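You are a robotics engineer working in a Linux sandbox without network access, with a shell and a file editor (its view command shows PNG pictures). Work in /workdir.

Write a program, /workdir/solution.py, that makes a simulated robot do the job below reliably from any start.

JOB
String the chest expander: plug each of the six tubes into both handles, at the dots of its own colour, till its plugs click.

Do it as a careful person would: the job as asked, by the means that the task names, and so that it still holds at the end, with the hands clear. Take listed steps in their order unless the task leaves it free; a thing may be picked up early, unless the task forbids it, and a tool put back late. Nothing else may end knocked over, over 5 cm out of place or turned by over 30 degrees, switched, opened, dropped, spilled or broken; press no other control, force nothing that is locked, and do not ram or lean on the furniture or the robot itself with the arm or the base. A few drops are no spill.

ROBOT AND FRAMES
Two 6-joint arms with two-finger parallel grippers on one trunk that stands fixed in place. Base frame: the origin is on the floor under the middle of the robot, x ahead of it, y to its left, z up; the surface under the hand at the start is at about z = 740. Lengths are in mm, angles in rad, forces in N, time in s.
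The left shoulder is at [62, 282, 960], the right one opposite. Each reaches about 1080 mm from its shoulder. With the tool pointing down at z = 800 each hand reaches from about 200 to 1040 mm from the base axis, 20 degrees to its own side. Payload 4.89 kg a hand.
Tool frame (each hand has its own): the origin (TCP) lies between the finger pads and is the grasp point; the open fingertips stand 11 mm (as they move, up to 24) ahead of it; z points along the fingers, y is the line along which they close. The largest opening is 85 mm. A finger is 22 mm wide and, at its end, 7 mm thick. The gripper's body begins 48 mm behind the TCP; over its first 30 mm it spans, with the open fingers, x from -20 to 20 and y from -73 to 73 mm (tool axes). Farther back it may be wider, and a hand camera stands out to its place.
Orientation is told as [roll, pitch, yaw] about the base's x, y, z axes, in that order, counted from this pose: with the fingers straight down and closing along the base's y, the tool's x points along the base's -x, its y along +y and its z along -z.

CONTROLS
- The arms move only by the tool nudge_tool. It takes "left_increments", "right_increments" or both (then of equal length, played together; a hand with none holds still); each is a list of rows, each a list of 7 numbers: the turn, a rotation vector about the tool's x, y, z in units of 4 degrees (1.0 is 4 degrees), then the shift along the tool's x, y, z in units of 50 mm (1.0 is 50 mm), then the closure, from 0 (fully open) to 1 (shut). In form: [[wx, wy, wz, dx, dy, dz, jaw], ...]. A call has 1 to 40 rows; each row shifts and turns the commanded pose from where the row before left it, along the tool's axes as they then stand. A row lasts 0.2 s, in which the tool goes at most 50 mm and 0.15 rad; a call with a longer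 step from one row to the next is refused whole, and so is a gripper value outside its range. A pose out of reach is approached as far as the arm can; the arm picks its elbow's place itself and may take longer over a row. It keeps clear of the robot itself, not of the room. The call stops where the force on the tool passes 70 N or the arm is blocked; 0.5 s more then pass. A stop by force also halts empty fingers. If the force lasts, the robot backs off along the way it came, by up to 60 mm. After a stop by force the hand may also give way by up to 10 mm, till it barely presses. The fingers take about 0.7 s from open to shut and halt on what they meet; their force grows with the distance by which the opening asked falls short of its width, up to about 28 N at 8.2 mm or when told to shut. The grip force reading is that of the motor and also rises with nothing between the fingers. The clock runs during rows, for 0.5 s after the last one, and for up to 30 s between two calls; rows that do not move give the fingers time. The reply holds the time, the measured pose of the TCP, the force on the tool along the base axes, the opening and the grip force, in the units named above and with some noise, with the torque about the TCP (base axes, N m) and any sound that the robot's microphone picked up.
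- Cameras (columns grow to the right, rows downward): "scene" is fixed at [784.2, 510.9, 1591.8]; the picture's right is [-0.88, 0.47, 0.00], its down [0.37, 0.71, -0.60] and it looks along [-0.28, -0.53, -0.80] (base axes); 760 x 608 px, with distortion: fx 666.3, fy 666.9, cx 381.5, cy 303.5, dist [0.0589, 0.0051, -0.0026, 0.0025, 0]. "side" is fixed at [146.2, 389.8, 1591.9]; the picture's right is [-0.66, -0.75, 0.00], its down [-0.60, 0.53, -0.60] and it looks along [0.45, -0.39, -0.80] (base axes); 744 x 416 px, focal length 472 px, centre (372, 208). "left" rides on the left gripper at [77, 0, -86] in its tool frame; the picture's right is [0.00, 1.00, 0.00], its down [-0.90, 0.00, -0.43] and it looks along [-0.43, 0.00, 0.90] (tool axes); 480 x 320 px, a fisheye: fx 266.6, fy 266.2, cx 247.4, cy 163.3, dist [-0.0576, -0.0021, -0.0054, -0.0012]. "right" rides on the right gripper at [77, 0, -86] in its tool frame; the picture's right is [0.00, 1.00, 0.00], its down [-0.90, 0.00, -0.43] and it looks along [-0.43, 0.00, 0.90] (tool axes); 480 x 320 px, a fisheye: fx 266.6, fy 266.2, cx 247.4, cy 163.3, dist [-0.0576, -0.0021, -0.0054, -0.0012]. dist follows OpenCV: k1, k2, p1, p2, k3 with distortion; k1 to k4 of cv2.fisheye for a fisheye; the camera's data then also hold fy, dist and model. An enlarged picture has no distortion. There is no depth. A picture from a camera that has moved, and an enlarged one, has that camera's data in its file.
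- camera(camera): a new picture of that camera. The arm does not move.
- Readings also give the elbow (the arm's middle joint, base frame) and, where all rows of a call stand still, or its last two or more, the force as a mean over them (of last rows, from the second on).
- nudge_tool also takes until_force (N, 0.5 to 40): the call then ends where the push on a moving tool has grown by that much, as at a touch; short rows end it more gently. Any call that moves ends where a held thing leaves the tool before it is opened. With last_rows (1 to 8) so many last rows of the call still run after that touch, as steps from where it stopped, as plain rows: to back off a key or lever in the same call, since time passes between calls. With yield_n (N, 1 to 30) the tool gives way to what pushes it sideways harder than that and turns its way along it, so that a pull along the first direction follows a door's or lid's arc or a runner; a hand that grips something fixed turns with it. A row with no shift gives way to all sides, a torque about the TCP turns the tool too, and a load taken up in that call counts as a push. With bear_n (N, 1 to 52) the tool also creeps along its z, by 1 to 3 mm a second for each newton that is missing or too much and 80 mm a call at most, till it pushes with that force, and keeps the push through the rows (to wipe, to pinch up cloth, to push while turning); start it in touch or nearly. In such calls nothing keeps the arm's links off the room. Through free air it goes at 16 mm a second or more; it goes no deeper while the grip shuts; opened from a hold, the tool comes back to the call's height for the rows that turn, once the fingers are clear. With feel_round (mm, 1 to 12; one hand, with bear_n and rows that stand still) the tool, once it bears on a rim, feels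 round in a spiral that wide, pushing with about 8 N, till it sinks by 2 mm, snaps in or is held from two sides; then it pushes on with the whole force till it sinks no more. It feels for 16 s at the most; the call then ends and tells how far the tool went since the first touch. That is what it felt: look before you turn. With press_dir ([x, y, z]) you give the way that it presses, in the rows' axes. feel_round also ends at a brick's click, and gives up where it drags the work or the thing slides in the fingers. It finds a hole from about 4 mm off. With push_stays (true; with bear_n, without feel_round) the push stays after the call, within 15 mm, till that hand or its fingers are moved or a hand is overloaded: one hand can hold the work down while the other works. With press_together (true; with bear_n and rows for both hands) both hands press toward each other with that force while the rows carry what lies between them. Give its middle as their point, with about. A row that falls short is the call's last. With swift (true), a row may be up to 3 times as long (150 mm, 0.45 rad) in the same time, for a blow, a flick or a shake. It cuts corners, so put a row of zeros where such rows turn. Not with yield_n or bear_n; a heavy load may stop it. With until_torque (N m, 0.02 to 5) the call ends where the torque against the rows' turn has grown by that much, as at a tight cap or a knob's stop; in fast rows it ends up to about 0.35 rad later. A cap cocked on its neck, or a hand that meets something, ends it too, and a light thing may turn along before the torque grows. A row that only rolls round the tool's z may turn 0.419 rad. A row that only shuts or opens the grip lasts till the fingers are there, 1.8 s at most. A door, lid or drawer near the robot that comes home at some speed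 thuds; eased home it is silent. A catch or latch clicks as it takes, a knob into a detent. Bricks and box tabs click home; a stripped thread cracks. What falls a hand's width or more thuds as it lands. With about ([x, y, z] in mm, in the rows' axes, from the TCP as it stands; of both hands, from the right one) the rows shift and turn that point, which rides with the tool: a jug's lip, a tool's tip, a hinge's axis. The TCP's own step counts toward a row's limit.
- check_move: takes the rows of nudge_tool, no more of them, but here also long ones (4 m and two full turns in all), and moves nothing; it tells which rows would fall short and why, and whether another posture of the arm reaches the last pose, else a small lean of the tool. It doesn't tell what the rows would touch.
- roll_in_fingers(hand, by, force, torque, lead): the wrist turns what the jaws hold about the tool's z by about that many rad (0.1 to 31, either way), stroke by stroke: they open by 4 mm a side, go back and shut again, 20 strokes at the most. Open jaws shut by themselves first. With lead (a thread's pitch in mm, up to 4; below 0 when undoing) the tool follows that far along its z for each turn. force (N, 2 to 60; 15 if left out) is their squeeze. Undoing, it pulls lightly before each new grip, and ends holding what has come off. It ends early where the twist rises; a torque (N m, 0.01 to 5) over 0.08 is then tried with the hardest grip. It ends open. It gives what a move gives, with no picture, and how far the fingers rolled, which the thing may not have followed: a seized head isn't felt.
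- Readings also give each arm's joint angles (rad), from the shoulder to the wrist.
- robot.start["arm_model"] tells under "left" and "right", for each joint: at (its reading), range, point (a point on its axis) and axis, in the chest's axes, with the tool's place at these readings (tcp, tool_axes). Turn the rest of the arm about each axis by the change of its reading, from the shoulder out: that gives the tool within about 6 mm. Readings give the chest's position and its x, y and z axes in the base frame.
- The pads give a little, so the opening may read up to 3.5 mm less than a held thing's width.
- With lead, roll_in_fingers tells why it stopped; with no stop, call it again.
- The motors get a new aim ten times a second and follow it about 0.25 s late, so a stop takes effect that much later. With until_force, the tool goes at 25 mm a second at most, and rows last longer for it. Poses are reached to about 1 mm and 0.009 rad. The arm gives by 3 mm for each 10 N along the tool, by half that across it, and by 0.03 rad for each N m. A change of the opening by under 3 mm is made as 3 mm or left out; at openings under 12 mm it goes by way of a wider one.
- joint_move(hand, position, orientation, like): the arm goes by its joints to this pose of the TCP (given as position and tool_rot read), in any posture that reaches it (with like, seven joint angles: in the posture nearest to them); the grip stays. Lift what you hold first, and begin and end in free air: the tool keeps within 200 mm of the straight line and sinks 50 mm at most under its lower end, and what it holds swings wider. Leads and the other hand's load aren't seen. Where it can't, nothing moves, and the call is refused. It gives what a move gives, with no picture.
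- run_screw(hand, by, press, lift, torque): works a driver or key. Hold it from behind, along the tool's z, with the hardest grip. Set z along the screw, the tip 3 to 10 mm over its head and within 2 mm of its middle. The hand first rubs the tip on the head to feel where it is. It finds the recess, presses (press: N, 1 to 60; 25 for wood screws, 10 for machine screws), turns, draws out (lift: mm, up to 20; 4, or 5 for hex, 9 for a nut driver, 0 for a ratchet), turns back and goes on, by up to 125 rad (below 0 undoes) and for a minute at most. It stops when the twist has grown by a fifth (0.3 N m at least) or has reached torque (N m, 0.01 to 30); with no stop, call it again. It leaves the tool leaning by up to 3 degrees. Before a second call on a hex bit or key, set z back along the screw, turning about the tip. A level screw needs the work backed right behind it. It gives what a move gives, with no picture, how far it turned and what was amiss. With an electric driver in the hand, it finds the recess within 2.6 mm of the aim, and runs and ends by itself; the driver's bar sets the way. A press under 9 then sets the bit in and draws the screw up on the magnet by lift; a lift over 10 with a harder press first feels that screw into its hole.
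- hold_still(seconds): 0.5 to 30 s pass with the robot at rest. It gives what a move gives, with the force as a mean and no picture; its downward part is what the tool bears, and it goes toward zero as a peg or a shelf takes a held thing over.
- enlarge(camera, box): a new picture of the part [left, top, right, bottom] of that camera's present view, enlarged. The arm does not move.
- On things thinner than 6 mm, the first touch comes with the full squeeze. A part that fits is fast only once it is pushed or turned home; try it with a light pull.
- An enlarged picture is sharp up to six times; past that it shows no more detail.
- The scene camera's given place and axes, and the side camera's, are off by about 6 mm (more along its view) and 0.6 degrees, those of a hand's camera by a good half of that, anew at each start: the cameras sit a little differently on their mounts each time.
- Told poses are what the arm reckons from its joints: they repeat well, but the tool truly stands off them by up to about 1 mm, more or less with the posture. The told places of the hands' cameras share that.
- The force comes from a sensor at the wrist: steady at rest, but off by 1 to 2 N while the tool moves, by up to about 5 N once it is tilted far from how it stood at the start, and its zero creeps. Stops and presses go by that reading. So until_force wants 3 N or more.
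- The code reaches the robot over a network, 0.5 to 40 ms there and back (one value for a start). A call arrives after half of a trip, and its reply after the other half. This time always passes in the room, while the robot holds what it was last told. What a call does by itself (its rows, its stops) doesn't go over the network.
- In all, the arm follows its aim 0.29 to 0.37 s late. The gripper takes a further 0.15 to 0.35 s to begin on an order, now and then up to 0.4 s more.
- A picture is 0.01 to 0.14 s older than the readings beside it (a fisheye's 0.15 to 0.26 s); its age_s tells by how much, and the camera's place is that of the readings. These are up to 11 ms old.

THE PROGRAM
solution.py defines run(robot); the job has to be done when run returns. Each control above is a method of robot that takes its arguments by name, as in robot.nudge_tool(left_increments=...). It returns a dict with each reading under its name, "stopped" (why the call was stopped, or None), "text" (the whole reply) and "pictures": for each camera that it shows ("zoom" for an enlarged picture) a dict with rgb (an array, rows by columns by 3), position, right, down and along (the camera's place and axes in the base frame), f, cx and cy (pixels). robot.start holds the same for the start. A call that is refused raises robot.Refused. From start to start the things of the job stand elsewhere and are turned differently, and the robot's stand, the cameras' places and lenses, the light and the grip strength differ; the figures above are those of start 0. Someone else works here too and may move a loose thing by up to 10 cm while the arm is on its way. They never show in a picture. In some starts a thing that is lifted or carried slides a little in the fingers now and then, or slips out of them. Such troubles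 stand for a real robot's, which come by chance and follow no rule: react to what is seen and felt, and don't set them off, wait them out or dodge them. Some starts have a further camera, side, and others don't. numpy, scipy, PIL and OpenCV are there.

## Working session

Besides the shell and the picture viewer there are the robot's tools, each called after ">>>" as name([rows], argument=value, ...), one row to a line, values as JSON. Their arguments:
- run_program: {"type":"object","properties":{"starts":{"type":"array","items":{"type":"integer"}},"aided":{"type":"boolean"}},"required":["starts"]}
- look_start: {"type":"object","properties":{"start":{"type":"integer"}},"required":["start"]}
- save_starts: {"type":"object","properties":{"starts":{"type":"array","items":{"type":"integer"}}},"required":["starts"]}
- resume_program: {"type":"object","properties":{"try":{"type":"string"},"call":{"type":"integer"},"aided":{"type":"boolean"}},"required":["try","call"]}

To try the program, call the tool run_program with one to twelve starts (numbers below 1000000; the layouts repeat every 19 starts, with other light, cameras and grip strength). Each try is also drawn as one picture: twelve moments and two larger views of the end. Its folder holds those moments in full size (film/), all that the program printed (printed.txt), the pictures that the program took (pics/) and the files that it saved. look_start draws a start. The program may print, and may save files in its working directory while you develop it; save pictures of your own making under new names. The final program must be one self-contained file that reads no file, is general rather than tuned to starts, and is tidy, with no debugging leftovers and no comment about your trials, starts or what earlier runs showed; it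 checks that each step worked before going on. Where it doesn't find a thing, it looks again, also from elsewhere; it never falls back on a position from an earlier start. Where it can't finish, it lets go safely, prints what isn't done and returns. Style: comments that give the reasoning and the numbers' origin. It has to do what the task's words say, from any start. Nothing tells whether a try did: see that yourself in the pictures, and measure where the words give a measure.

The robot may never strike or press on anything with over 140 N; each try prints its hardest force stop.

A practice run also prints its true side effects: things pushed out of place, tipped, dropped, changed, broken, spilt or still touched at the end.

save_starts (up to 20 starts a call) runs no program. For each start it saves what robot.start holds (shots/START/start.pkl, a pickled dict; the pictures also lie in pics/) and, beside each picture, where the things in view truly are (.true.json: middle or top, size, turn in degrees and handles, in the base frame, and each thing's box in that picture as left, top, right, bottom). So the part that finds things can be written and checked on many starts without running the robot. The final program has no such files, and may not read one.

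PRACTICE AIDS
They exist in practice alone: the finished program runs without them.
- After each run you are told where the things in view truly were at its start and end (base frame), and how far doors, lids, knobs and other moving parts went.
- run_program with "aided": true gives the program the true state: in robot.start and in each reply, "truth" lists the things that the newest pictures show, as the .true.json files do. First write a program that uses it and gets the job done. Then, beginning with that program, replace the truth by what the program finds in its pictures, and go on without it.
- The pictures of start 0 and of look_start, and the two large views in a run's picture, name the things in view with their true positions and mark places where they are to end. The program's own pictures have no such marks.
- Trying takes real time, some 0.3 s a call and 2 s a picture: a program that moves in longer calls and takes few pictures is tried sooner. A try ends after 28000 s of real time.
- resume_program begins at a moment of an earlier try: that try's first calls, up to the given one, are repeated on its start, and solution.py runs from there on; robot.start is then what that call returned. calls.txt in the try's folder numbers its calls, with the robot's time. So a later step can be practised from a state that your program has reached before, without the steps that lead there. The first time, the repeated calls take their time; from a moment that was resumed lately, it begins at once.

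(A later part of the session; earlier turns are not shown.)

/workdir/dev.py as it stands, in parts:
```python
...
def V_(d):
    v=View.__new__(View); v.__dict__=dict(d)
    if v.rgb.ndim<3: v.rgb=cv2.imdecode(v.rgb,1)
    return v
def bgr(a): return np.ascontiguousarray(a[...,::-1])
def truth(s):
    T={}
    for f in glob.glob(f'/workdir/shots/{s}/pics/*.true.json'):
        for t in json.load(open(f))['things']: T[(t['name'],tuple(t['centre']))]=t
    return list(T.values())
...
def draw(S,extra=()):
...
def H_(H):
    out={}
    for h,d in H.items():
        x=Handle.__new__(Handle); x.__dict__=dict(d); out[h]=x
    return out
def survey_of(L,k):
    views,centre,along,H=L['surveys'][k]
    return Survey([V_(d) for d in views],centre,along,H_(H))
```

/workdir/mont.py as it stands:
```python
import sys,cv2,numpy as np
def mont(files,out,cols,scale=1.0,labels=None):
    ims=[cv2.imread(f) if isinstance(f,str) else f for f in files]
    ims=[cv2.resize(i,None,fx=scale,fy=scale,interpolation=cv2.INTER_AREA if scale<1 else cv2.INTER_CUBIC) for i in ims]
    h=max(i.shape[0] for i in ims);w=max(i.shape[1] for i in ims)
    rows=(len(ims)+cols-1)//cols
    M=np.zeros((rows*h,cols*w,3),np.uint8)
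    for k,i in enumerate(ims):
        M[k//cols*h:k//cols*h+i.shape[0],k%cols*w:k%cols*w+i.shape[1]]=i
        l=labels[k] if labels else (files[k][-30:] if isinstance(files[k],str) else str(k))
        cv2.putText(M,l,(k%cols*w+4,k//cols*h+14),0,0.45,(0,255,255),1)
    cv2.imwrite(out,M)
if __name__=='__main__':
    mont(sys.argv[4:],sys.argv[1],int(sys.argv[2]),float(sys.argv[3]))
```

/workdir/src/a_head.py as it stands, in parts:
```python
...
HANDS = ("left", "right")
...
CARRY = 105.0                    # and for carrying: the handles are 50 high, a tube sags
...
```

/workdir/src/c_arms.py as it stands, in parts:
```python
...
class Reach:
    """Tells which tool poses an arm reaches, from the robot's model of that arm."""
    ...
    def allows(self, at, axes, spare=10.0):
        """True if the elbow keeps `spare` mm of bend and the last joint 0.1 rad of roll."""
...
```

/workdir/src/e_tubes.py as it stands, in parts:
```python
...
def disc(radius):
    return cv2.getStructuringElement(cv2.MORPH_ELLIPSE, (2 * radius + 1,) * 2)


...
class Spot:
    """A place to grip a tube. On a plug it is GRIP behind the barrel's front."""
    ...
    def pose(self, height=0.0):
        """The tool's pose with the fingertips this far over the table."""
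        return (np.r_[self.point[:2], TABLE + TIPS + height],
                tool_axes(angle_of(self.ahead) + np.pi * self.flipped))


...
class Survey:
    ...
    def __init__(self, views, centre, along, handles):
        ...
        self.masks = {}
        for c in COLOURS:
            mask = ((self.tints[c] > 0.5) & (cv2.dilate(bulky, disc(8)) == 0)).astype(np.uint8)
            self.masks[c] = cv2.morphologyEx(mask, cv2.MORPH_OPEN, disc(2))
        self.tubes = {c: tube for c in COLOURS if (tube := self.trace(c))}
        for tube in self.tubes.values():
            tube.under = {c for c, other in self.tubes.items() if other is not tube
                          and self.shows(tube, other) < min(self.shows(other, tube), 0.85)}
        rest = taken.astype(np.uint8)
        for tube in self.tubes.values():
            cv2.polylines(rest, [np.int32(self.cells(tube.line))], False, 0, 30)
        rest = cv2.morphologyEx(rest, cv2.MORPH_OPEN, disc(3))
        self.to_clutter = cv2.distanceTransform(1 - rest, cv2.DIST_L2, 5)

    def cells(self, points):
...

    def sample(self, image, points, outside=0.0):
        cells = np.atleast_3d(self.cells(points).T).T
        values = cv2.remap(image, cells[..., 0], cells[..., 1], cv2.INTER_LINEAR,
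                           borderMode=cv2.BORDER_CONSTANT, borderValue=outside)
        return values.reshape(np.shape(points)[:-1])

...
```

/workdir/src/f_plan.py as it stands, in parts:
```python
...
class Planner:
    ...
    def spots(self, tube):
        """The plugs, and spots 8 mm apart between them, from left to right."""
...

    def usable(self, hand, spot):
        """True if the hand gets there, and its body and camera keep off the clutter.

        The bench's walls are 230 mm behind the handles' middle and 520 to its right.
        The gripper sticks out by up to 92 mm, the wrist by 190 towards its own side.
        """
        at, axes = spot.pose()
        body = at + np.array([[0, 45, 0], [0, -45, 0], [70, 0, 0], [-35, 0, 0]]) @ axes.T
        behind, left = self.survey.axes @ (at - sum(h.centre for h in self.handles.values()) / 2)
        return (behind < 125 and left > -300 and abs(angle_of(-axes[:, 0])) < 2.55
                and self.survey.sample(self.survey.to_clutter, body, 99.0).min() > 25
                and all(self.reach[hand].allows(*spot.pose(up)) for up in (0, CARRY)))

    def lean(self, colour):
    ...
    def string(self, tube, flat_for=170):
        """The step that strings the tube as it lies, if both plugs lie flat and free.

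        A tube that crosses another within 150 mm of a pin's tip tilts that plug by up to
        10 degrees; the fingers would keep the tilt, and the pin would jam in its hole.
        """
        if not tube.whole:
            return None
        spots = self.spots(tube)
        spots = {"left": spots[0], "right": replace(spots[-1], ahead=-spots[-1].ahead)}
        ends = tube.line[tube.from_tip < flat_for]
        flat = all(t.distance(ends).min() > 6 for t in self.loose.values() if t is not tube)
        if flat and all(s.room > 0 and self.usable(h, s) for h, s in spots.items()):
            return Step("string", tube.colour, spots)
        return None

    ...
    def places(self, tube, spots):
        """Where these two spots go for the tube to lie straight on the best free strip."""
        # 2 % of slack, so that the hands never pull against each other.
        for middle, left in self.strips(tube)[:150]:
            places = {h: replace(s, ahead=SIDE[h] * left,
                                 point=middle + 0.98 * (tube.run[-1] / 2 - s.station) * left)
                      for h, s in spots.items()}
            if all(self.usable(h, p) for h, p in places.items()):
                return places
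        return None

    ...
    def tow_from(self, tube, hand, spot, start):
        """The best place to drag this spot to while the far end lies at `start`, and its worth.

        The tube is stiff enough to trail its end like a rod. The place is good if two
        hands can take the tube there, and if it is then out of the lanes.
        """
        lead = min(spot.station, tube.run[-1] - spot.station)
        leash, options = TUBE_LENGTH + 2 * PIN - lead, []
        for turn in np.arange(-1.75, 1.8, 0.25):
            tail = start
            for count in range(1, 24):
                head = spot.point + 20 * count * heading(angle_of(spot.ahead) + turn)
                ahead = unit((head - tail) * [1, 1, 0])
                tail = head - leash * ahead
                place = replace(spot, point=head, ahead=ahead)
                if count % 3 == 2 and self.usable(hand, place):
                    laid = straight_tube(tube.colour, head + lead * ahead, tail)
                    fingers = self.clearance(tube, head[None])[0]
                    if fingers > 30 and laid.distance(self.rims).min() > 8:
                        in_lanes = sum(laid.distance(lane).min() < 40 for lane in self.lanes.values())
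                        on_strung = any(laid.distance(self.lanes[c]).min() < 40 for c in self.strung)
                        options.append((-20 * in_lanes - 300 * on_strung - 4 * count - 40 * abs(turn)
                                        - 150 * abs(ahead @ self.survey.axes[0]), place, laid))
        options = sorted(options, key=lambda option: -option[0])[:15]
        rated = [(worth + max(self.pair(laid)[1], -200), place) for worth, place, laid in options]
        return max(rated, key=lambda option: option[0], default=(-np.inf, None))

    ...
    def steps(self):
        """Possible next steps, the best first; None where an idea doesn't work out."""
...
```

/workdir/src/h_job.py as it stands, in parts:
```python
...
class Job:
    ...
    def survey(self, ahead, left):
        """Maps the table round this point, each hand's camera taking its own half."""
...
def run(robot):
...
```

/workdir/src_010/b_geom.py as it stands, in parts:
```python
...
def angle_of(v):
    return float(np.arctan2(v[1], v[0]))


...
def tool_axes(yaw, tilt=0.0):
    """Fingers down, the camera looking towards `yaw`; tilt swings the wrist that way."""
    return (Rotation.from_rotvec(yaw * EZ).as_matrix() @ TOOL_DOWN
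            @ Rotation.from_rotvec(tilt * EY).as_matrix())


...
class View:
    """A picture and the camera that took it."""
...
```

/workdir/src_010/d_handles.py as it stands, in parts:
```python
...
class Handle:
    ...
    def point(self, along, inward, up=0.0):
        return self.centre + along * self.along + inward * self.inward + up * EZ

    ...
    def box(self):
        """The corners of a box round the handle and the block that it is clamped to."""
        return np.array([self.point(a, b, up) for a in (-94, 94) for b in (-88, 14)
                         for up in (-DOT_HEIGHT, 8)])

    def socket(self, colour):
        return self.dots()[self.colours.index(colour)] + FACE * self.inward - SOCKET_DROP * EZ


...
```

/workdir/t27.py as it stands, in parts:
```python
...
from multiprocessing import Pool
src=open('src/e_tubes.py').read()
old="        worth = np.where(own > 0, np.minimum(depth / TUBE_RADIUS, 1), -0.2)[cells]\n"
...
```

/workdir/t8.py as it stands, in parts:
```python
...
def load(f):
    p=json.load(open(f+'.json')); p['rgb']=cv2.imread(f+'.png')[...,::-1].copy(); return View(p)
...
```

```bash
cd /workdir && ls runs/020_start1115 runs/020_start1115/film; grep -n -E "\b3(7[0-9]|8[0-9]|9[0-9])\.[0-9]" runs/020_start1115/calls.txt | cut -c1-260 | head -40; cat t23.py; python - <<'EOF'
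import pickle,numpy as np
np.set_printoptions(suppress=True,precision=2)
L=pickle.load(open('/workdir/runs/020_start1115/log.pkl','rb'))
for n,s in enumerate(L['steps']):
    if s[0]=='tow': print(n,s)
EOF
```

```text
runs/020_start1115:
calls.txt
film
film.png
log.pkl
pics
printed.txt
solution.py

runs/020_start1115/film:
00_0s.png
01_29s.png
02_55s.png
03_87s.png
04_114s.png
05_143s.png
06_178s.png
07_222s.png
08_278s.png
09_382s.png
10_472s.png
11_574s.png
320:320 370.8 s nudge_tool
321:321 370.8 s enlarge
322:322 370.8 s enlarge
323:323 370.8 s enlarge
324:324 370.8 s enlarge
325:325 372.4 s check_move
326:326 375.4 s nudge_tool
327:327 375.4 s enlarge
328:328 376.5 s nudge_tool
329:329 378.1 s nudge_tool
330:330 379.7 s nudge_tool
331:331 380.7 s nudge_tool
332:332 382.3 s nudge_tool
333:333 383.9 s nudge_tool
334:334 385.9 s nudge_tool
335:335 387.5 s nudge_tool
336:336 389.1 s nudge_tool
337:337 390.6 s nudge_tool
338:338 392.4 s nudge_tool
339:339 393.4 s nudge_tool
340:340 396.6 s nudge_tool
341:341 396.6 s enlarge
342:342 396.6 s enlarge
343:343 396.6 s enlarge
344:344 396.6 s enlarge
345:345 397.5 s check_move
from dev import *
L=pickle.load(open(f'runs/{sys.argv[1]}/log.pkl','rb'))
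n=int(sys.argv[2]); n%=len(L['steps'])
print(' '.join(f"{h[0]}{gap:.1f}:{f:.0f}({F[1]:.0f},{F[2]:.0f})"+('*' if hd else '') for m,h,gap,f,F,hd,st,gf,off in L['push'] if m==n))
3 ('tow', 'purple', 169.3, True, {'right': {'point': array([ 712.26, -188.67,  746.  ]), 'ahead': array([-0.11, -0.99,  0.  ]), 'on_plug': True, 'score': 0.9907603859901428, 'station': np.float64(364.07772567688454), 'room': 44.575951896133496, 'flipped': False}}, {'right': {'point': array([ 620.58, -319.79,  746.  ]), 'ahead': array([-0.27, -0.96,  0.  ]), 'on_plug': True, 'score': 0.9907603859901428, 'station': np.float64(364.07772567688454), 'room': 44.575951896133496, 'flipped': False}}, 3)
9 ('tow', 'yellow', 370.8, True, {'left': {'point': array([720.48, 254.7 , 746.  ]), 'ahead': array([-0.16,  0.99,  0.  ]), 'on_plug': True, 'score': 0.9097782969474792, 'station': 31.5, 'room': 34.05179733357223, 'flipped': False}}, {'left': {'point': array([518.75, 342.47, 746.  ]), 'ahead': array([-0.51,  0.86,  0.  ]), 'on_plug': True, 'score': 0.9097782969474792, 'station': 31.5, 'room': 34.05179733357223, 'flipped': False}}, 9)
```

View /workdir/runs/020_start1115/film.png

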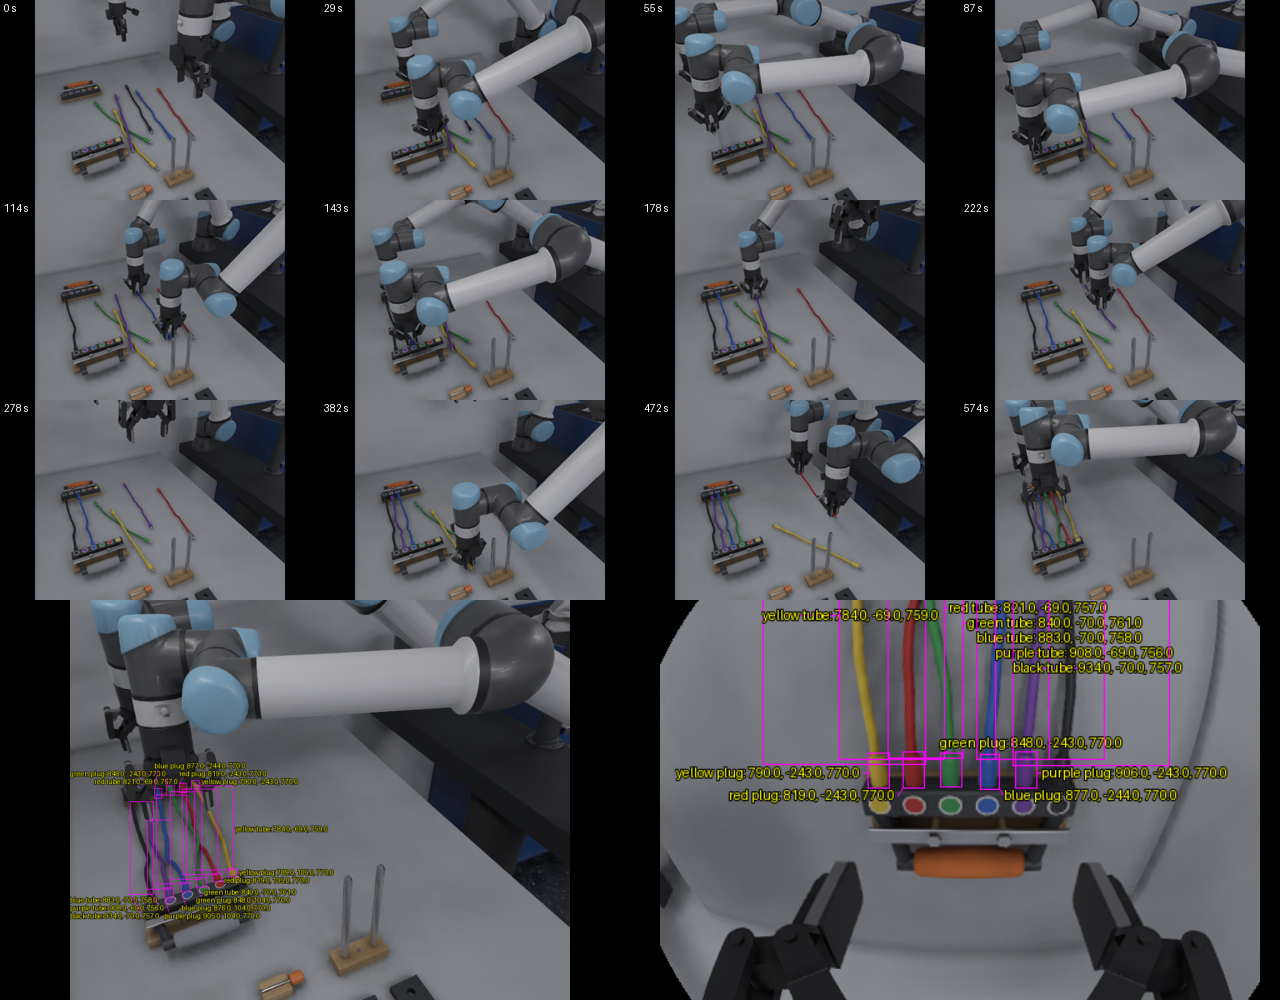

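```bash
cd /workdir && cat > t28.py <<'EOF'
from dev import *
L=pickle.load(open('runs/020_start1115/log.pkl','rb'))
views,centre,along,H=L['surveys'][9]
S=survey_of(L,9); st=L['steps'][9]
a,b=st[4]['left']['point'],st[5]['left']['point']
im=draw(S,[(np.array([a,b]),(255,255,255))])
n,lab,stats,cen=cv2.connectedComponentsWithStats((S.to_clutter==0).astype(np.uint8))
for k in range(1,n):
    pts=S.grid[lab==k]; print(pts.min(0),pts.max(0),len(pts))
vs=[V_(d) for d in views]
for v in vs: print(v.at,v.rgb.shape)
f=cv2.imread('runs/020_start1115/film/09_382s.png')
row=np.hstack([cv2.resize(x,(int(x.shape[1]*700/x.shape[0]),700)) for x in (im,f)])
row2=np.hstack([cv2.resize(bgr(v.rgb),(row.shape[1]//2,int(v.rgb.shape[0]*(row.shape[1]//2)/v.rgb.shape[1]))) [:560] for v in vs[:1]]*1)
cv2.imwrite('v/a.png',row); cv2.imwrite('v/b.png',np.hstack([cv2.resize(bgr(v.rgb),(int(v.rgb.shape[1]*700/v.rgb.shape[0]),700)) for v in vs[:2]]))
print({t['name'] for t in truth(13)})
EOF
python t28.py
```

```text
[603.36 313.88 746.  ] [695.4  345.05 746.  ] 2871
[748.37 318.18 746.  ] [817.4 345.2 746. ] 1474
[ 671.59   94.7  1259.3 ] (480, 480, 3)
[ 671.59   94.7  1259.3 ] (480, 480, 3)
[ 672.24 -191.89 1261.05] (480, 480, 3)
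[ 672.24 -191.89 1261.05] (480, 480, 3)
{'red tube', 'yellow plug', 'yellow tube', 'purple tube', 'blue plug', 'green plug', 'blue tube', 'red plug', 'black tube', 'purple plug', 'green tube'}
```

View /workdir/v/a.png

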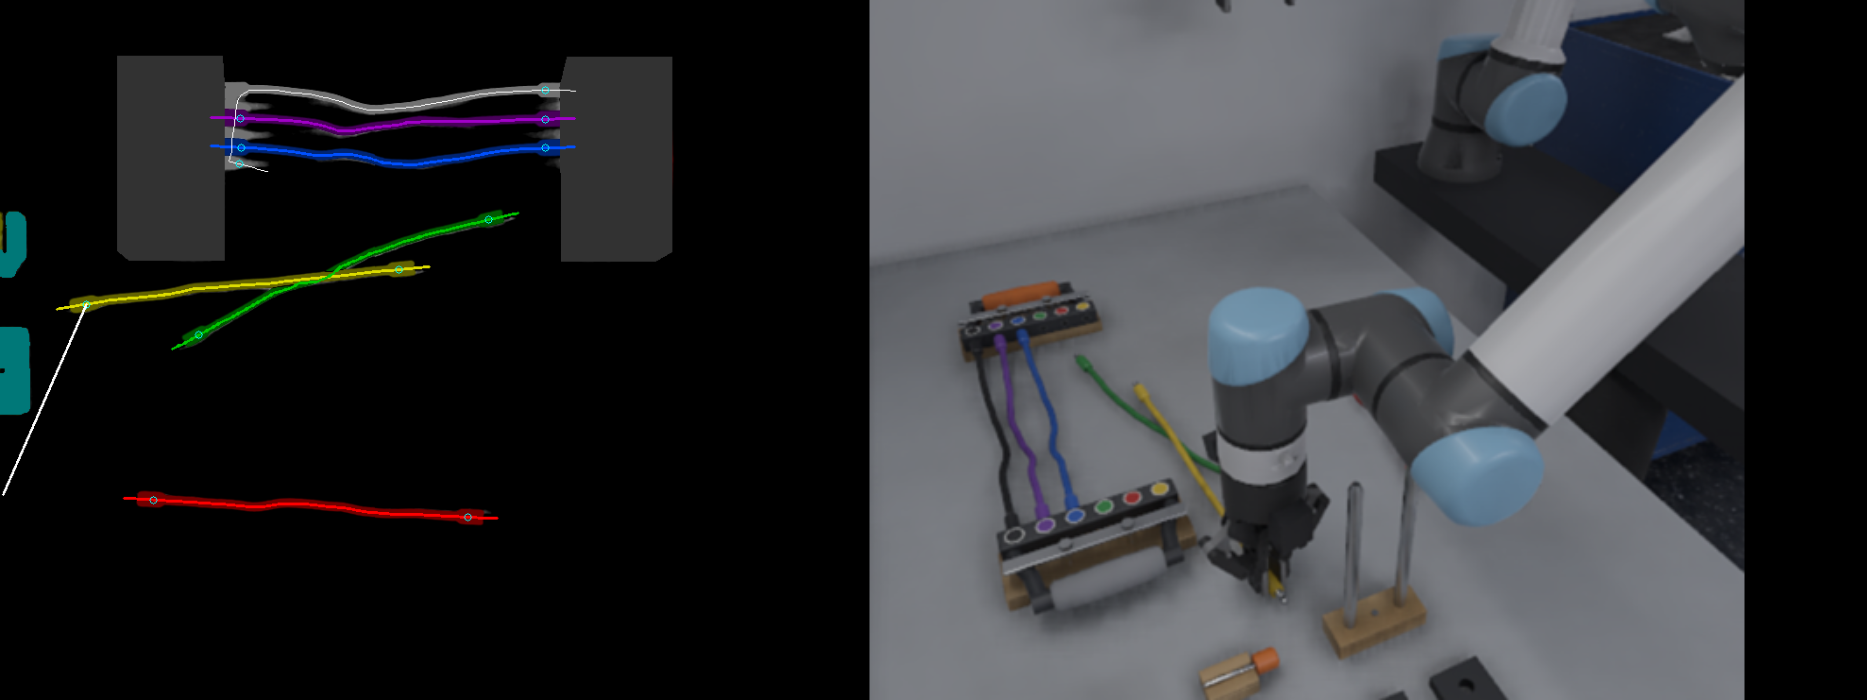

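View /workdir/v/b.png

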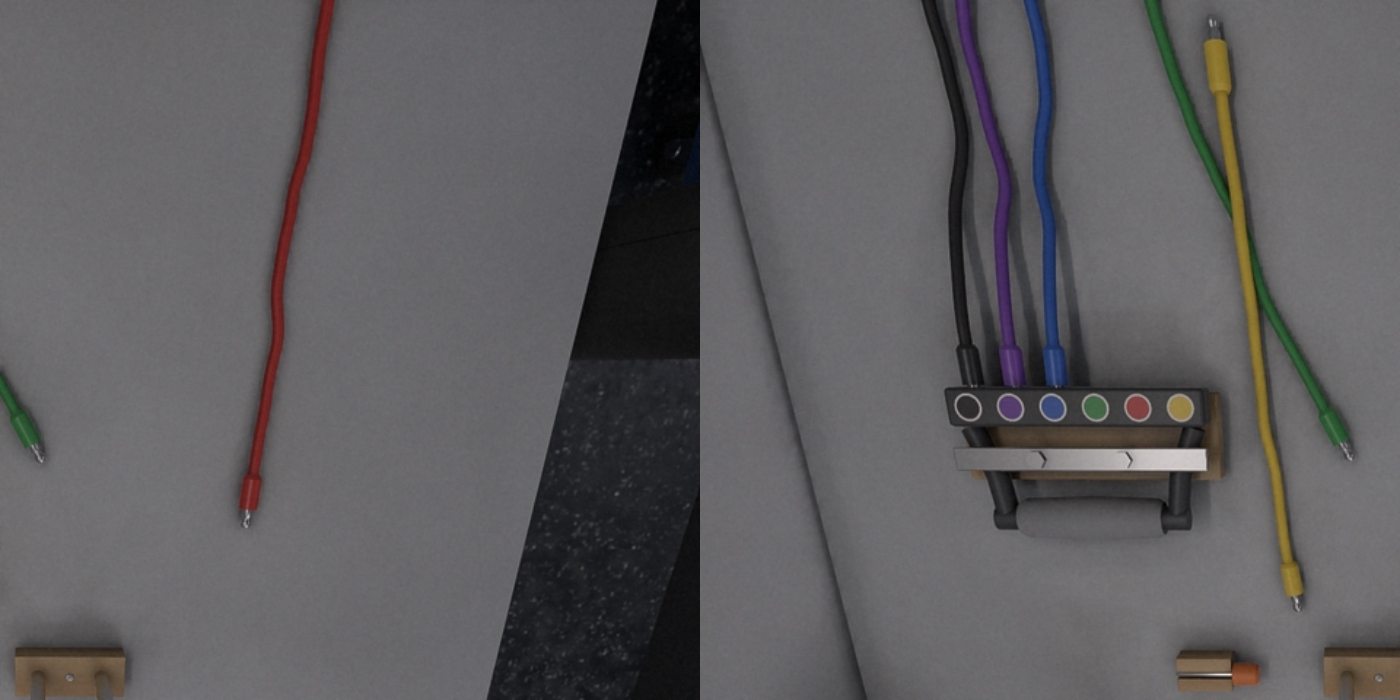

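```bash
cd /workdir && cat > t29.py <<'EOF'
from dev import *
L=pickle.load(open('runs/020_start1115/log.pkl','rb'))
vs=[V_(d) for d in L['final'][0]]
cv2.imwrite('v/a.png',np.hstack([cv2.convertScaleAbs(cv2.resize(bgr(v.rgb),(900,int(v.rgb.shape[0]*900/v.rgb.shape[1]))),alpha=1.6) for v in vs]))
ims=[]
for s in (0,1,2,3,5,8,13,16):
    st=pickle.load(open(f'shots/{s}/start.pkl','rb')); v=View(st['pictures']['scene'])
    ims.append(cv2.resize(bgr(v.rgb),(480,384)))
cv2.imwrite('v/b.png',np.vstack([np.hstack(ims[:4]),np.hstack(ims[4:])]))
EOF
python t29.py
```

```text
(no output)
```

View /workdir/v/a.png

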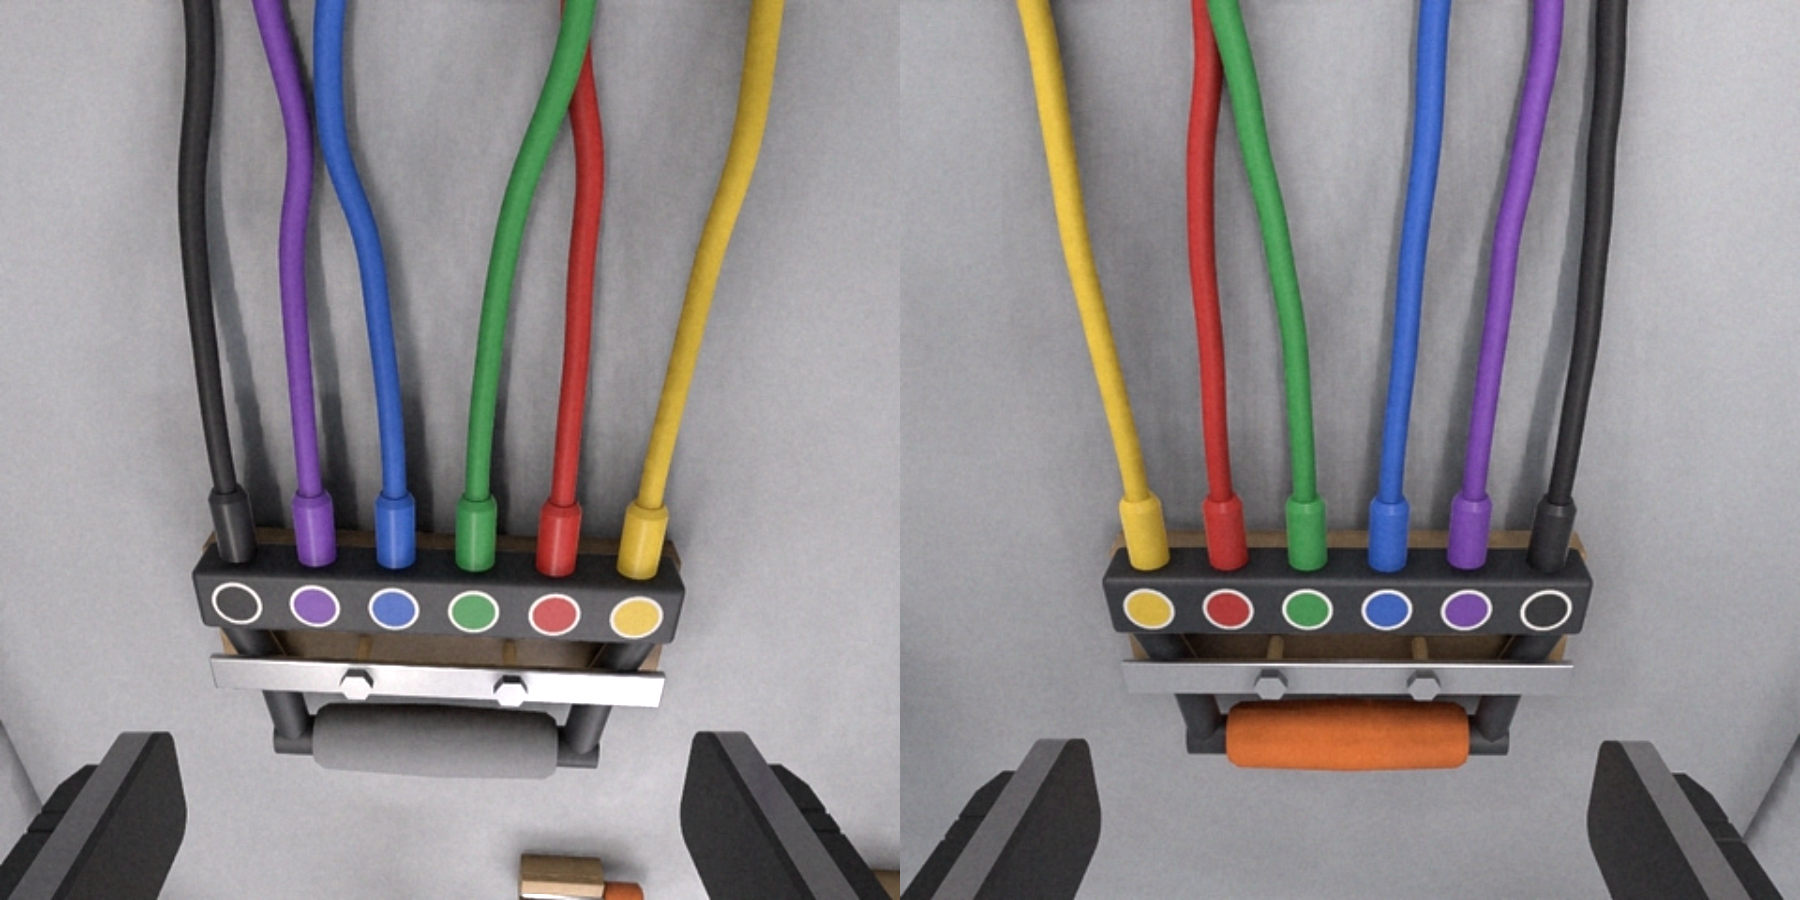

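View /workdir/v/b.png

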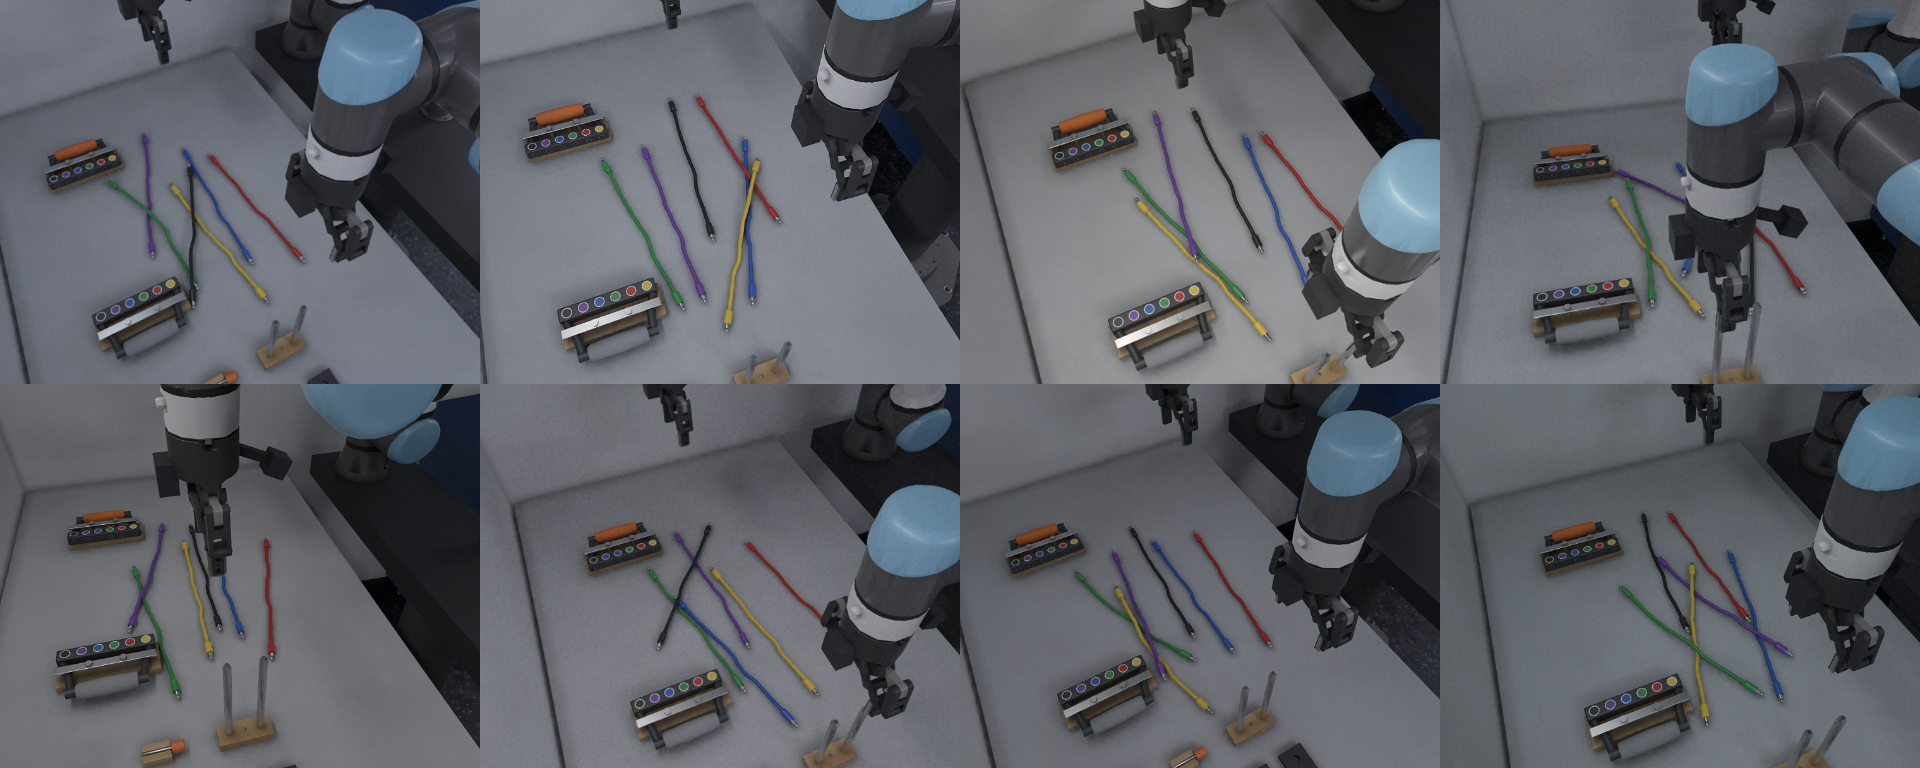

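```bash
cd /workdir && cat > t30.py <<'EOF'
from dev import *
from multiprocessing import Pool
def one(run_):
    L=pickle.load(open(f'runs/{run_}/log.pkl','rb')); out=[]; Ss=[]
    for k in range(len(L['surveys']))[:16]:
        S=survey_of(L,k); H=H_(L['surveys'][k][3]); mid=(H['left'].centre+H['right'].centre)/2
        n,lab,stats,cen=cv2.connectedComponentsWithStats((S.to_clutter==0).astype(np.uint8))
        for j in range(1,n):
            p=(S.grid[lab==j]-mid)@S.axes.T
            out.append((run_,k,*p.min(0),*p.max(0),len(p)))
    return out
if __name__=='__main__':
    O=sum(Pool(2).map(one,sys.argv[1:]),[]); pickle.dump(O,open('v/clutter.pkl','wb'))
    A=np.array([o[2:] for o in O])
    rod=(A[:,1]>360)&(A[:,0]>-300)&(A[:,2]<-130); vb=(A[:,1]>360)&~rod; edge=(A[:,0]<-550)&~vb
    print('rod',rod.sum(),np.percentile(A[rod],[0,50,100],axis=0)); print('left other',vb.sum(),np.percentile(A[vb],[0,50,100],axis=0)); print('edge',edge.sum(),np.percentile(A[edge],[0,50,100],axis=0))
    print('surveys',len({o[:2] for o in O}))
    for o,f in zip(O,rod|vb|edge):
        if not f: print(o[0],o[1],np.round(o[2:]))
EOF
time python t30.py $(ls runs | grep -E '^0(17|18|20)') | cut -c1-150 | head -70
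```

```text
rod 303 [[-263.  381. -169.  415. 2700.]
 [-259.  384. -167.  415. 2878.]
 [-257.  386. -164.  415. 3103.]]
left other 412 [[-115.   385.   -70.   415.    20. ]
 [-113.   388.   -45.   415.  1444.5]
 [ -51.   412.   -42.   415.  1766. ]]Traceback (most recent call last):
  File "/workdir/t30.py", line 16, in <module>
    print('rod',rod.sum(),np.percentile(A[rod],[0,50,100],axis=0)); print('left other',vb.sum(),np.percentile(A[vb],[0,50,100],axis=0)); print('edge',edge.sum(),np.percentile(A[edge],[0,50,100],axis=0))
                                                                                                                                                                 ~~~~~~~~~~~~~^^^^^^^^^^^^^^^^^^^^^^^^^^^
    return _quantile_unchecked(
        a, q, axis, out, overwrite_input, method, keepdims, weights)
    return _ureduce(a,
                    func=_quantile_ureduce_func,
    ...<5 lines>...
                    overwrite_input=overwrite_input,
                    method=method)
    r = func(a, **kwargs)
    result = _quantile(arr,
                       quantiles=q,
    ...<2 lines>...
                       out=out,
                       weights=wgt)
    slices_having_nans = np.isnan(arr[-1, ...])
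                                  ~~~^^^^^^^^^
IndexError: index -1 is out of bounds for axis 0 with size 0

real	3m10.510s
user	5m44.030s
sys	0m12.365s
```

```bash
cd /workdir && python - <<'EOF'
import pickle,numpy as np
np.set_printoptions(suppress=True)
O=pickle.load(open('v/clutter.pkl','rb')); A=np.array([o[2:] for o in O])
print('surveys',len({o[:2] for o in O}))
rest=[o for o in O if o[3]<=360]; print(len(rest))
B=np.array([o[2:] for o in rest])
big=B[:,4]>3000
print('big',big.sum(),np.percentile(B[big],[0,50,100],axis=0).round() if big.any() else '')
for o in [o for o in rest if o[6]<=3000][:60]: print(o[0],o[1],np.round(o[2:]))
EOF
```

```text
surveys 303
231
big 0 
017_start1000 1 [  1. 162.   9. 177. 118.]
017_start1000 2 [ -0. 155.   8. 177. 172.]
017_start1000 2 [-59. 170. -53. 178.  47.]
017_start1000 3 [ -0. 154.   9. 177. 187.]
017_start1000 3 [-58. 167. -52. 178.  68.]
017_start1000 4 [ -0. 157.   8. 177. 152.]
017_start1000 4 [-59. 166. -52. 177.  71.]
017_start1000 5 [ -0. 159.   8. 177. 137.]
017_start1000 6 [-58. 169. -52. 178.  54.]
017_start1000 8 [-59. 170. -53. 177.  40.]
017_start1001 2 [  64. -178.   70. -172.   33.]
017_start1001 2 [  1. 160.   8. 178. 130.]
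017_start1001 3 [ -0. 159.   8. 178. 140.]
017_start1001 4 [  64. -178.   71. -169.   59.]
017_start1001 4 [ -0. 159.   8. 178. 150.]
017_start1001 5 [ -0. 156.   8. 178. 172.]
017_start1001 7 [-29. 161. -22. 178. 120.]
017_start1001 8 [-59. 165. -53. 178.  82.]
017_start1002 3 [ 29. 154.  38. 178. 199.]
017_start1002 4 [ -1. 158.   8. 178. 163.]
017_start1002 5 [ -1. 158.   7. 178. 150.]
017_start1002 7 [-30. 163. -23. 178. 104.]
017_start1003 2 [  1. 163.   9. 178. 112.]
017_start1003 3 [  1. 167.   8. 178.  73.]
017_start1003 4 [  2. 163.   9. 178. 105.]
017_start1003 5 [-28. 164. -20. 177. 103.]
017_start1003 6 [-59. 166. -52. 177.  73.]
017_start1003 7 [-58. 168. -52. 177.  54.]
017_start1003 10 [-58. 166. -52. 177.  68.]
017_start1004 2 [-27. 165. -21. 178.  82.]
017_start1004 3 [-27. 169. -21. 178.  54.]
017_start1004 4 [-28. 163. -21. 178. 103.]
017_start1004 5 [-28. 165. -21. 178.  88.]
017_start1004 6 [-28. 161. -21. 178. 121.]
017_start1004 7 [-28. 162. -21. 178. 113.]
017_start1004 8 [  32. -178.   39. -171.   48.]
017_start1004 8 [-28. 165. -21. 178.  89.]
017_start1004 9 [-28. 160. -20. 178. 140.]
017_start1005 5 [  1. 160.   8. 177. 122.]
017_start1005 6 [-29. 159. -22. 177. 129.]
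017_start1005 7 [-29. 161. -21. 177. 128.]
017_start1005 8 [-28. 159. -21. 177. 128.]
017_start1006 2 [  61. -178.   68. -165.   90.]
017_start1006 3 [  61. -178.   68. -163.  107.]
017_start1006 5 [   2. -178.    8. -171.   40.]
017_start1006 5 [  2. 155.  10. 177. 174.]
017_start1006 6 [-28. 158. -20. 177. 145.]
017_start1006 7 [  61. -178.   68. -163.  108.]
017_start1006 7 [-28. 156. -20. 177. 160.]
017_start1006 8 [-29. 155. -21. 177. 173.]
017_start1006 9 [-28. 155. -20. 177. 171.]
017_start1006 10 [-58. 166. -52. 177.  68.]
017_start1007 1 [ -0. 159.   7. 177. 128.]
017_start1007 2 [ -0. 163.   7. 177.  98.]
017_start1007 3 [ -0. 161.   7. 177. 112.]
017_start1007 4 [ -0. 158.   8. 177. 148.]
017_start1007 6 [-30. 162. -22. 177. 118.]
017_start1007 7 [-59. 163. -53. 177.  89.]
017_start1008 2 [  33. -178.   39. -171.   40.]
017_start1008 4 [  32. -178.   38. -171.   40.]
```

```bash
cd /workdir && rm -rf src_020 && cp -r src src_020 && python - <<'EOF'
def sub(p,old,new):
    s=open(p).read(); assert s.count(old)==1,(p,old); open(p,'w').write(s.replace(old,new))
p='src/e_tubes.py'
sub(p,'''        rest = taken.astype(np.uint8)
        for tube in self.tubes.values():
            cv2.polylines(rest, [np.int32(self.cells(tube.line))], False, 0, 30)
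        rest = cv2.morphologyEx(rest, cv2.MORPH_OPEN, disc(3))
        self.to_clutter = cv2.distanceTransform(1 - rest, cv2.DIST_L2, 5)
''','''        self.to_clutter = cv2.distanceTransform(1 - self.clutter(taken, handles), cv2.DIST_L2, 5)

    def clutter(self, taken, handles):
        """The taken cells that are neither tube nor shadow, and the rim: beyond it is unseen."""
        rest = taken.astype(np.uint8)
        for tube in self.tubes.values():
            cv2.polylines(rest, [np.int32(self.cells(tube.line))], False, 0, 30)
        # The deep shadows fall between the handles and up to 20 mm round them.
        frame = cv2.convexHull(np.int32(self.cells(np.vstack([h.box() for h in handles.values()]))))
        cv2.fillConvexPoly(rest, frame, 0)
        cv2.polylines(rest, [frame], True, 0, 40)
        return np.pad(cv2.morphologyEx(rest, cv2.MORPH_OPEN, disc(3))[1:-1, 1:-1], 1, constant_values=1)
''')
sub(p,'''    def sample(self, image, points, outside=0.0):
        cells = np.atleast_3d(self.cells(points).T).T
        values = cv2.remap(image, cells[..., 0], cells[..., 1], cv2.INTER_LINEAR,
                           borderMode=cv2.BORDER_CONSTANT, borderValue=outside)
''','''    def sample(self, image, points):
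        """The values of a map at these points; 0 outside it."""
        cells = np.atleast_3d(self.cells(points).T).T
        values = cv2.remap(image, cells[..., 0], cells[..., 1], cv2.INTER_LINEAR)
''')
p='src/f_plan.py'
sub(p,'''    def usable(self, hand, spot):
        """True if the hand gets there, and its body and camera keep off the clutter.

        The bench's walls are 230 mm behind the handles' middle and 520 to its right.
        The gripper sticks out by up to 92 mm, the wrist by 190 towards its own side.
        """
        at, axes = spot.pose()
        body = at + np.array([[0, 45, 0], [0, -45, 0], [70, 0, 0], [-35, 0, 0]]) @ axes.T
        behind, left = self.survey.axes @ (at - sum(h.centre for h in self.handles.values()) / 2)
        return (behind < 125 and left > -300 and abs(angle_of(-axes[:, 0])) < 2.55
                and self.survey.sample(self.survey.to_clutter, body, 99.0).min() > 25
                and all(self.reach[hand].allows(*spot.pose(up)) for up in (0, CARRY)))
''','''    def clear(self, start, end):
        """True if a hand keeps off the clutter, which may be tall, from one spot to another.

        Four circles of 25 mm radius stand for the knuckles, the camera and the gripper's back.
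        """
        circles = np.array([[0, 45, 0], [0, -45, 0], [70, 0, 0], [-35, 0, 0]])
        way = np.linspace(*(np.r_[s.point, angle_of(-s.pose()[1][:, 0])] for s in (start, end)),
                          1 + math.ceil(math.dist(start.point, end.point) / 10))
        swept = np.array([pose[:3] + circles @ tool_axes(pose[3]).T for pose in way])
        return self.survey.sample(self.survey.to_clutter, swept).min() > 25

    def usable(self, hand, spot, start=None):
        """True if the hand gets to the spot, from above or from the spot `start`.

        The bench's walls are 230 mm behind the handles' middle and 520 to its right.
        The gripper sticks out by up to 92 mm, the wrist by 190 towards its own side.
        """
        at, axes = spot.pose()
        behind, left = self.survey.axes @ (at - sum(h.centre for h in self.handles.values()) / 2)
        return (behind < 125 and left > -300 and abs(angle_of(-axes[:, 0])) < 2.55
                and all(self.reach[hand].allows(*spot.pose(up)) for up in (0, CARRY))
                and self.clear(start or spot, spot))
''')
sub(p,'''        if flat and all(s.room > 0 and self.usable(h, s) for h, s in spots.items()):
            return''','''        homes = {h: Spot(handle.socket(tube.colour), -handle.inward, True)
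                 for h, handle in self.handles.items()}
        if flat and all(s.room > 0 and self.usable(h, s) and self.clear(s, homes[h])
                        for h, s in spots.items()):
            return''')
sub(p,"if all(self.usable(h, p) for h, p in places.items()):","if all(self.usable(h, p, spots[h]) for h, p in places.items()):")
sub(p,"if count % 3 == 2 and self.usable(hand, place):","if count % 3 == 2 and self.usable(hand, place, spot):")
EOF
cat > t31.py <<'EOF'
from dev import *
from multiprocessing import Pool
OLD={'__name__':'dev'}; exec(''.join(open(f).read() for f in sorted(glob.glob('/workdir/src_020/[a-y]_*.py'))),OLD)
st0=pickle.load(open('shots/0/start.pkl','rb'))
reach={h:Reach(st0['arm_model'][h],st0['chest position']) for h in HANDS}
def one(run_):
    L=pickle.load(open(f'runs/{run_}/log.pkl','rb')); out=[]; strung=set(); n_=0
    for n,st in enumerate(L['steps']):
        views,centre,along,H=L['surveys'][st[6]]; vs=[V_(d) for d in views]; H=H_(H); res=[]
        for G in (OLD,globals()):
            S=G['Survey'](vs,centre,along,H); P=G['Planner'](S,H,reach,strung)
            s=next((s for s in P.steps() if s),None)
            res.append(s and (s.kind,s.colour,[np.round(p.point[:2]).tolist() for p in (s.places or {}).values()]))
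        mid=(H['left'].centre+H['right'].centre)/2
        p=(S.grid[1:-1,1:-1][S.to_clutter[1:-1,1:-1]==0]-mid)@S.axes.T
        if (p[:,1]<360).any(): out.append(f'{n}: stray clutter {p[p[:,1]<360].mean(0).round()} {(p[:,1]<360).sum()}')
        if res[0]!=res[1]: out.append(f'{n}: {res[0]} -> {res[1]}')
        n_+=1
        if st[0]=='string' and st[3]: strung.add(st[1])
    return run_,out,n_
if __name__=='__main__':
    N=0
    for run_,out,n in Pool(2).imap(one,sys.argv[1:]):
        N+=n
        for o in out: print(run_,o,flush=True)
    print(N)
EOF
time python t31.py $(ls runs | grep -E '^0(17|18|20)')
```

```text
017_start1001 5: ('tow', 'yellow', [[517.0, 338.0]]) -> ('tow', 'yellow', [[711.0, -355.0]])
017_start1008 4: ('tow', 'yellow', [[506.0, 287.0]]) -> ('tow', 'yellow', [[563.0, 268.0]])
017_start1008 8: ('string', 'yellow', []) -> ('park', 'yellow', [[722.0, 58.0], [722.0, -245.0]])
017_start1010 4: ('park', 'purple', [[672.0, -37.0], [672.0, -338.0]]) -> ('park', 'purple', [[412.0, 83.0], [412.0, -218.0]])
018_start1102 5: ('park', 'green', [[562.0, -71.0], [562.0, -363.0]]) -> ('park', 'green', [[562.0, -51.0], [562.0, -343.0]])
018_start1103 5: ('tow', 'yellow', [[506.0, 287.0]]) -> ('tow', 'yellow', [[563.0, 268.0]])
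018_start1103 9: ('string', 'yellow', []) -> ('park', 'yellow', [[722.0, 59.0], [722.0, -245.0]])
020_start1113 1: ('park', 'yellow', [[552.0, -137.0], [554.0, -464.0]]) -> ('park', 'yellow', [[381.0, -18.0], [383.0, -345.0]])
020_start1113 6: stray clutter [-298. -182.] 789
020_start1113 7: stray clutter [-299. -183.] 772
020_start1115 9: ('tow', 'yellow', [[519.0, 342.0]]) -> ('tow', 'yellow', [[442.0, 230.0]])
020_start1115 12: ('string', 'yellow', []) -> ('park', 'yellow', [[672.0, 5.0], [672.0, -239.0]])
020_start1117 4: ('tow', 'green', [[505.0, 335.0]]) -> ('tow', 'green', [[538.0, 266.0]])
304
real	6m13.349s
user	11m41.608s
sys	0m26.149s
```

```bash
cd /workdir && cat > t32.py <<'EOF'
from dev import *
L=pickle.load(open('runs/020_start1113/log.pkl','rb'))
ims=[]
for n in (6,7):
    S=survey_of(L,L['steps'][n][6]); ims.append(draw(S)); print(L['steps'][n][:4],[(c,round(t.run[-1]),[round(p.score,2) for p in t.plugs],t.under) for c,t in S.tubes.items()])
v=V_(L['surveys'][L['steps'][6][6]][0][2]); ims[1]=cv2.resize(bgr(v.rgb),(741,741))
cv2.imwrite('v/a.png',np.hstack(ims))
EOF
python t32.py
```

```text
('string', 'green', 288.2, True) [('yellow', 328, [0.91, 0.78], {'purple'}), ('red', 395, [0.96, 0.94], set()), ('green', 395, [0.99, 0.99], set()), ('blue', 391, [0.92, 0.92], set()), ('purple', 343, [0.99, 0.68], set()), ('black', 412, [0.5, 0.95], set())]
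('park', 'purple', 346.6, True) [('yellow', 321, [0.92, 0.78], {'purple'}), ('red', 396, [0.95, 0.93], set()), ('green', 391, [0.92, 0.94], set()), ('blue', 390, [0.91, 0.92], set()), ('purple', 344, [0.98, 0.68], set()), ('black', 410, [0.61, 0.95], set())]
```

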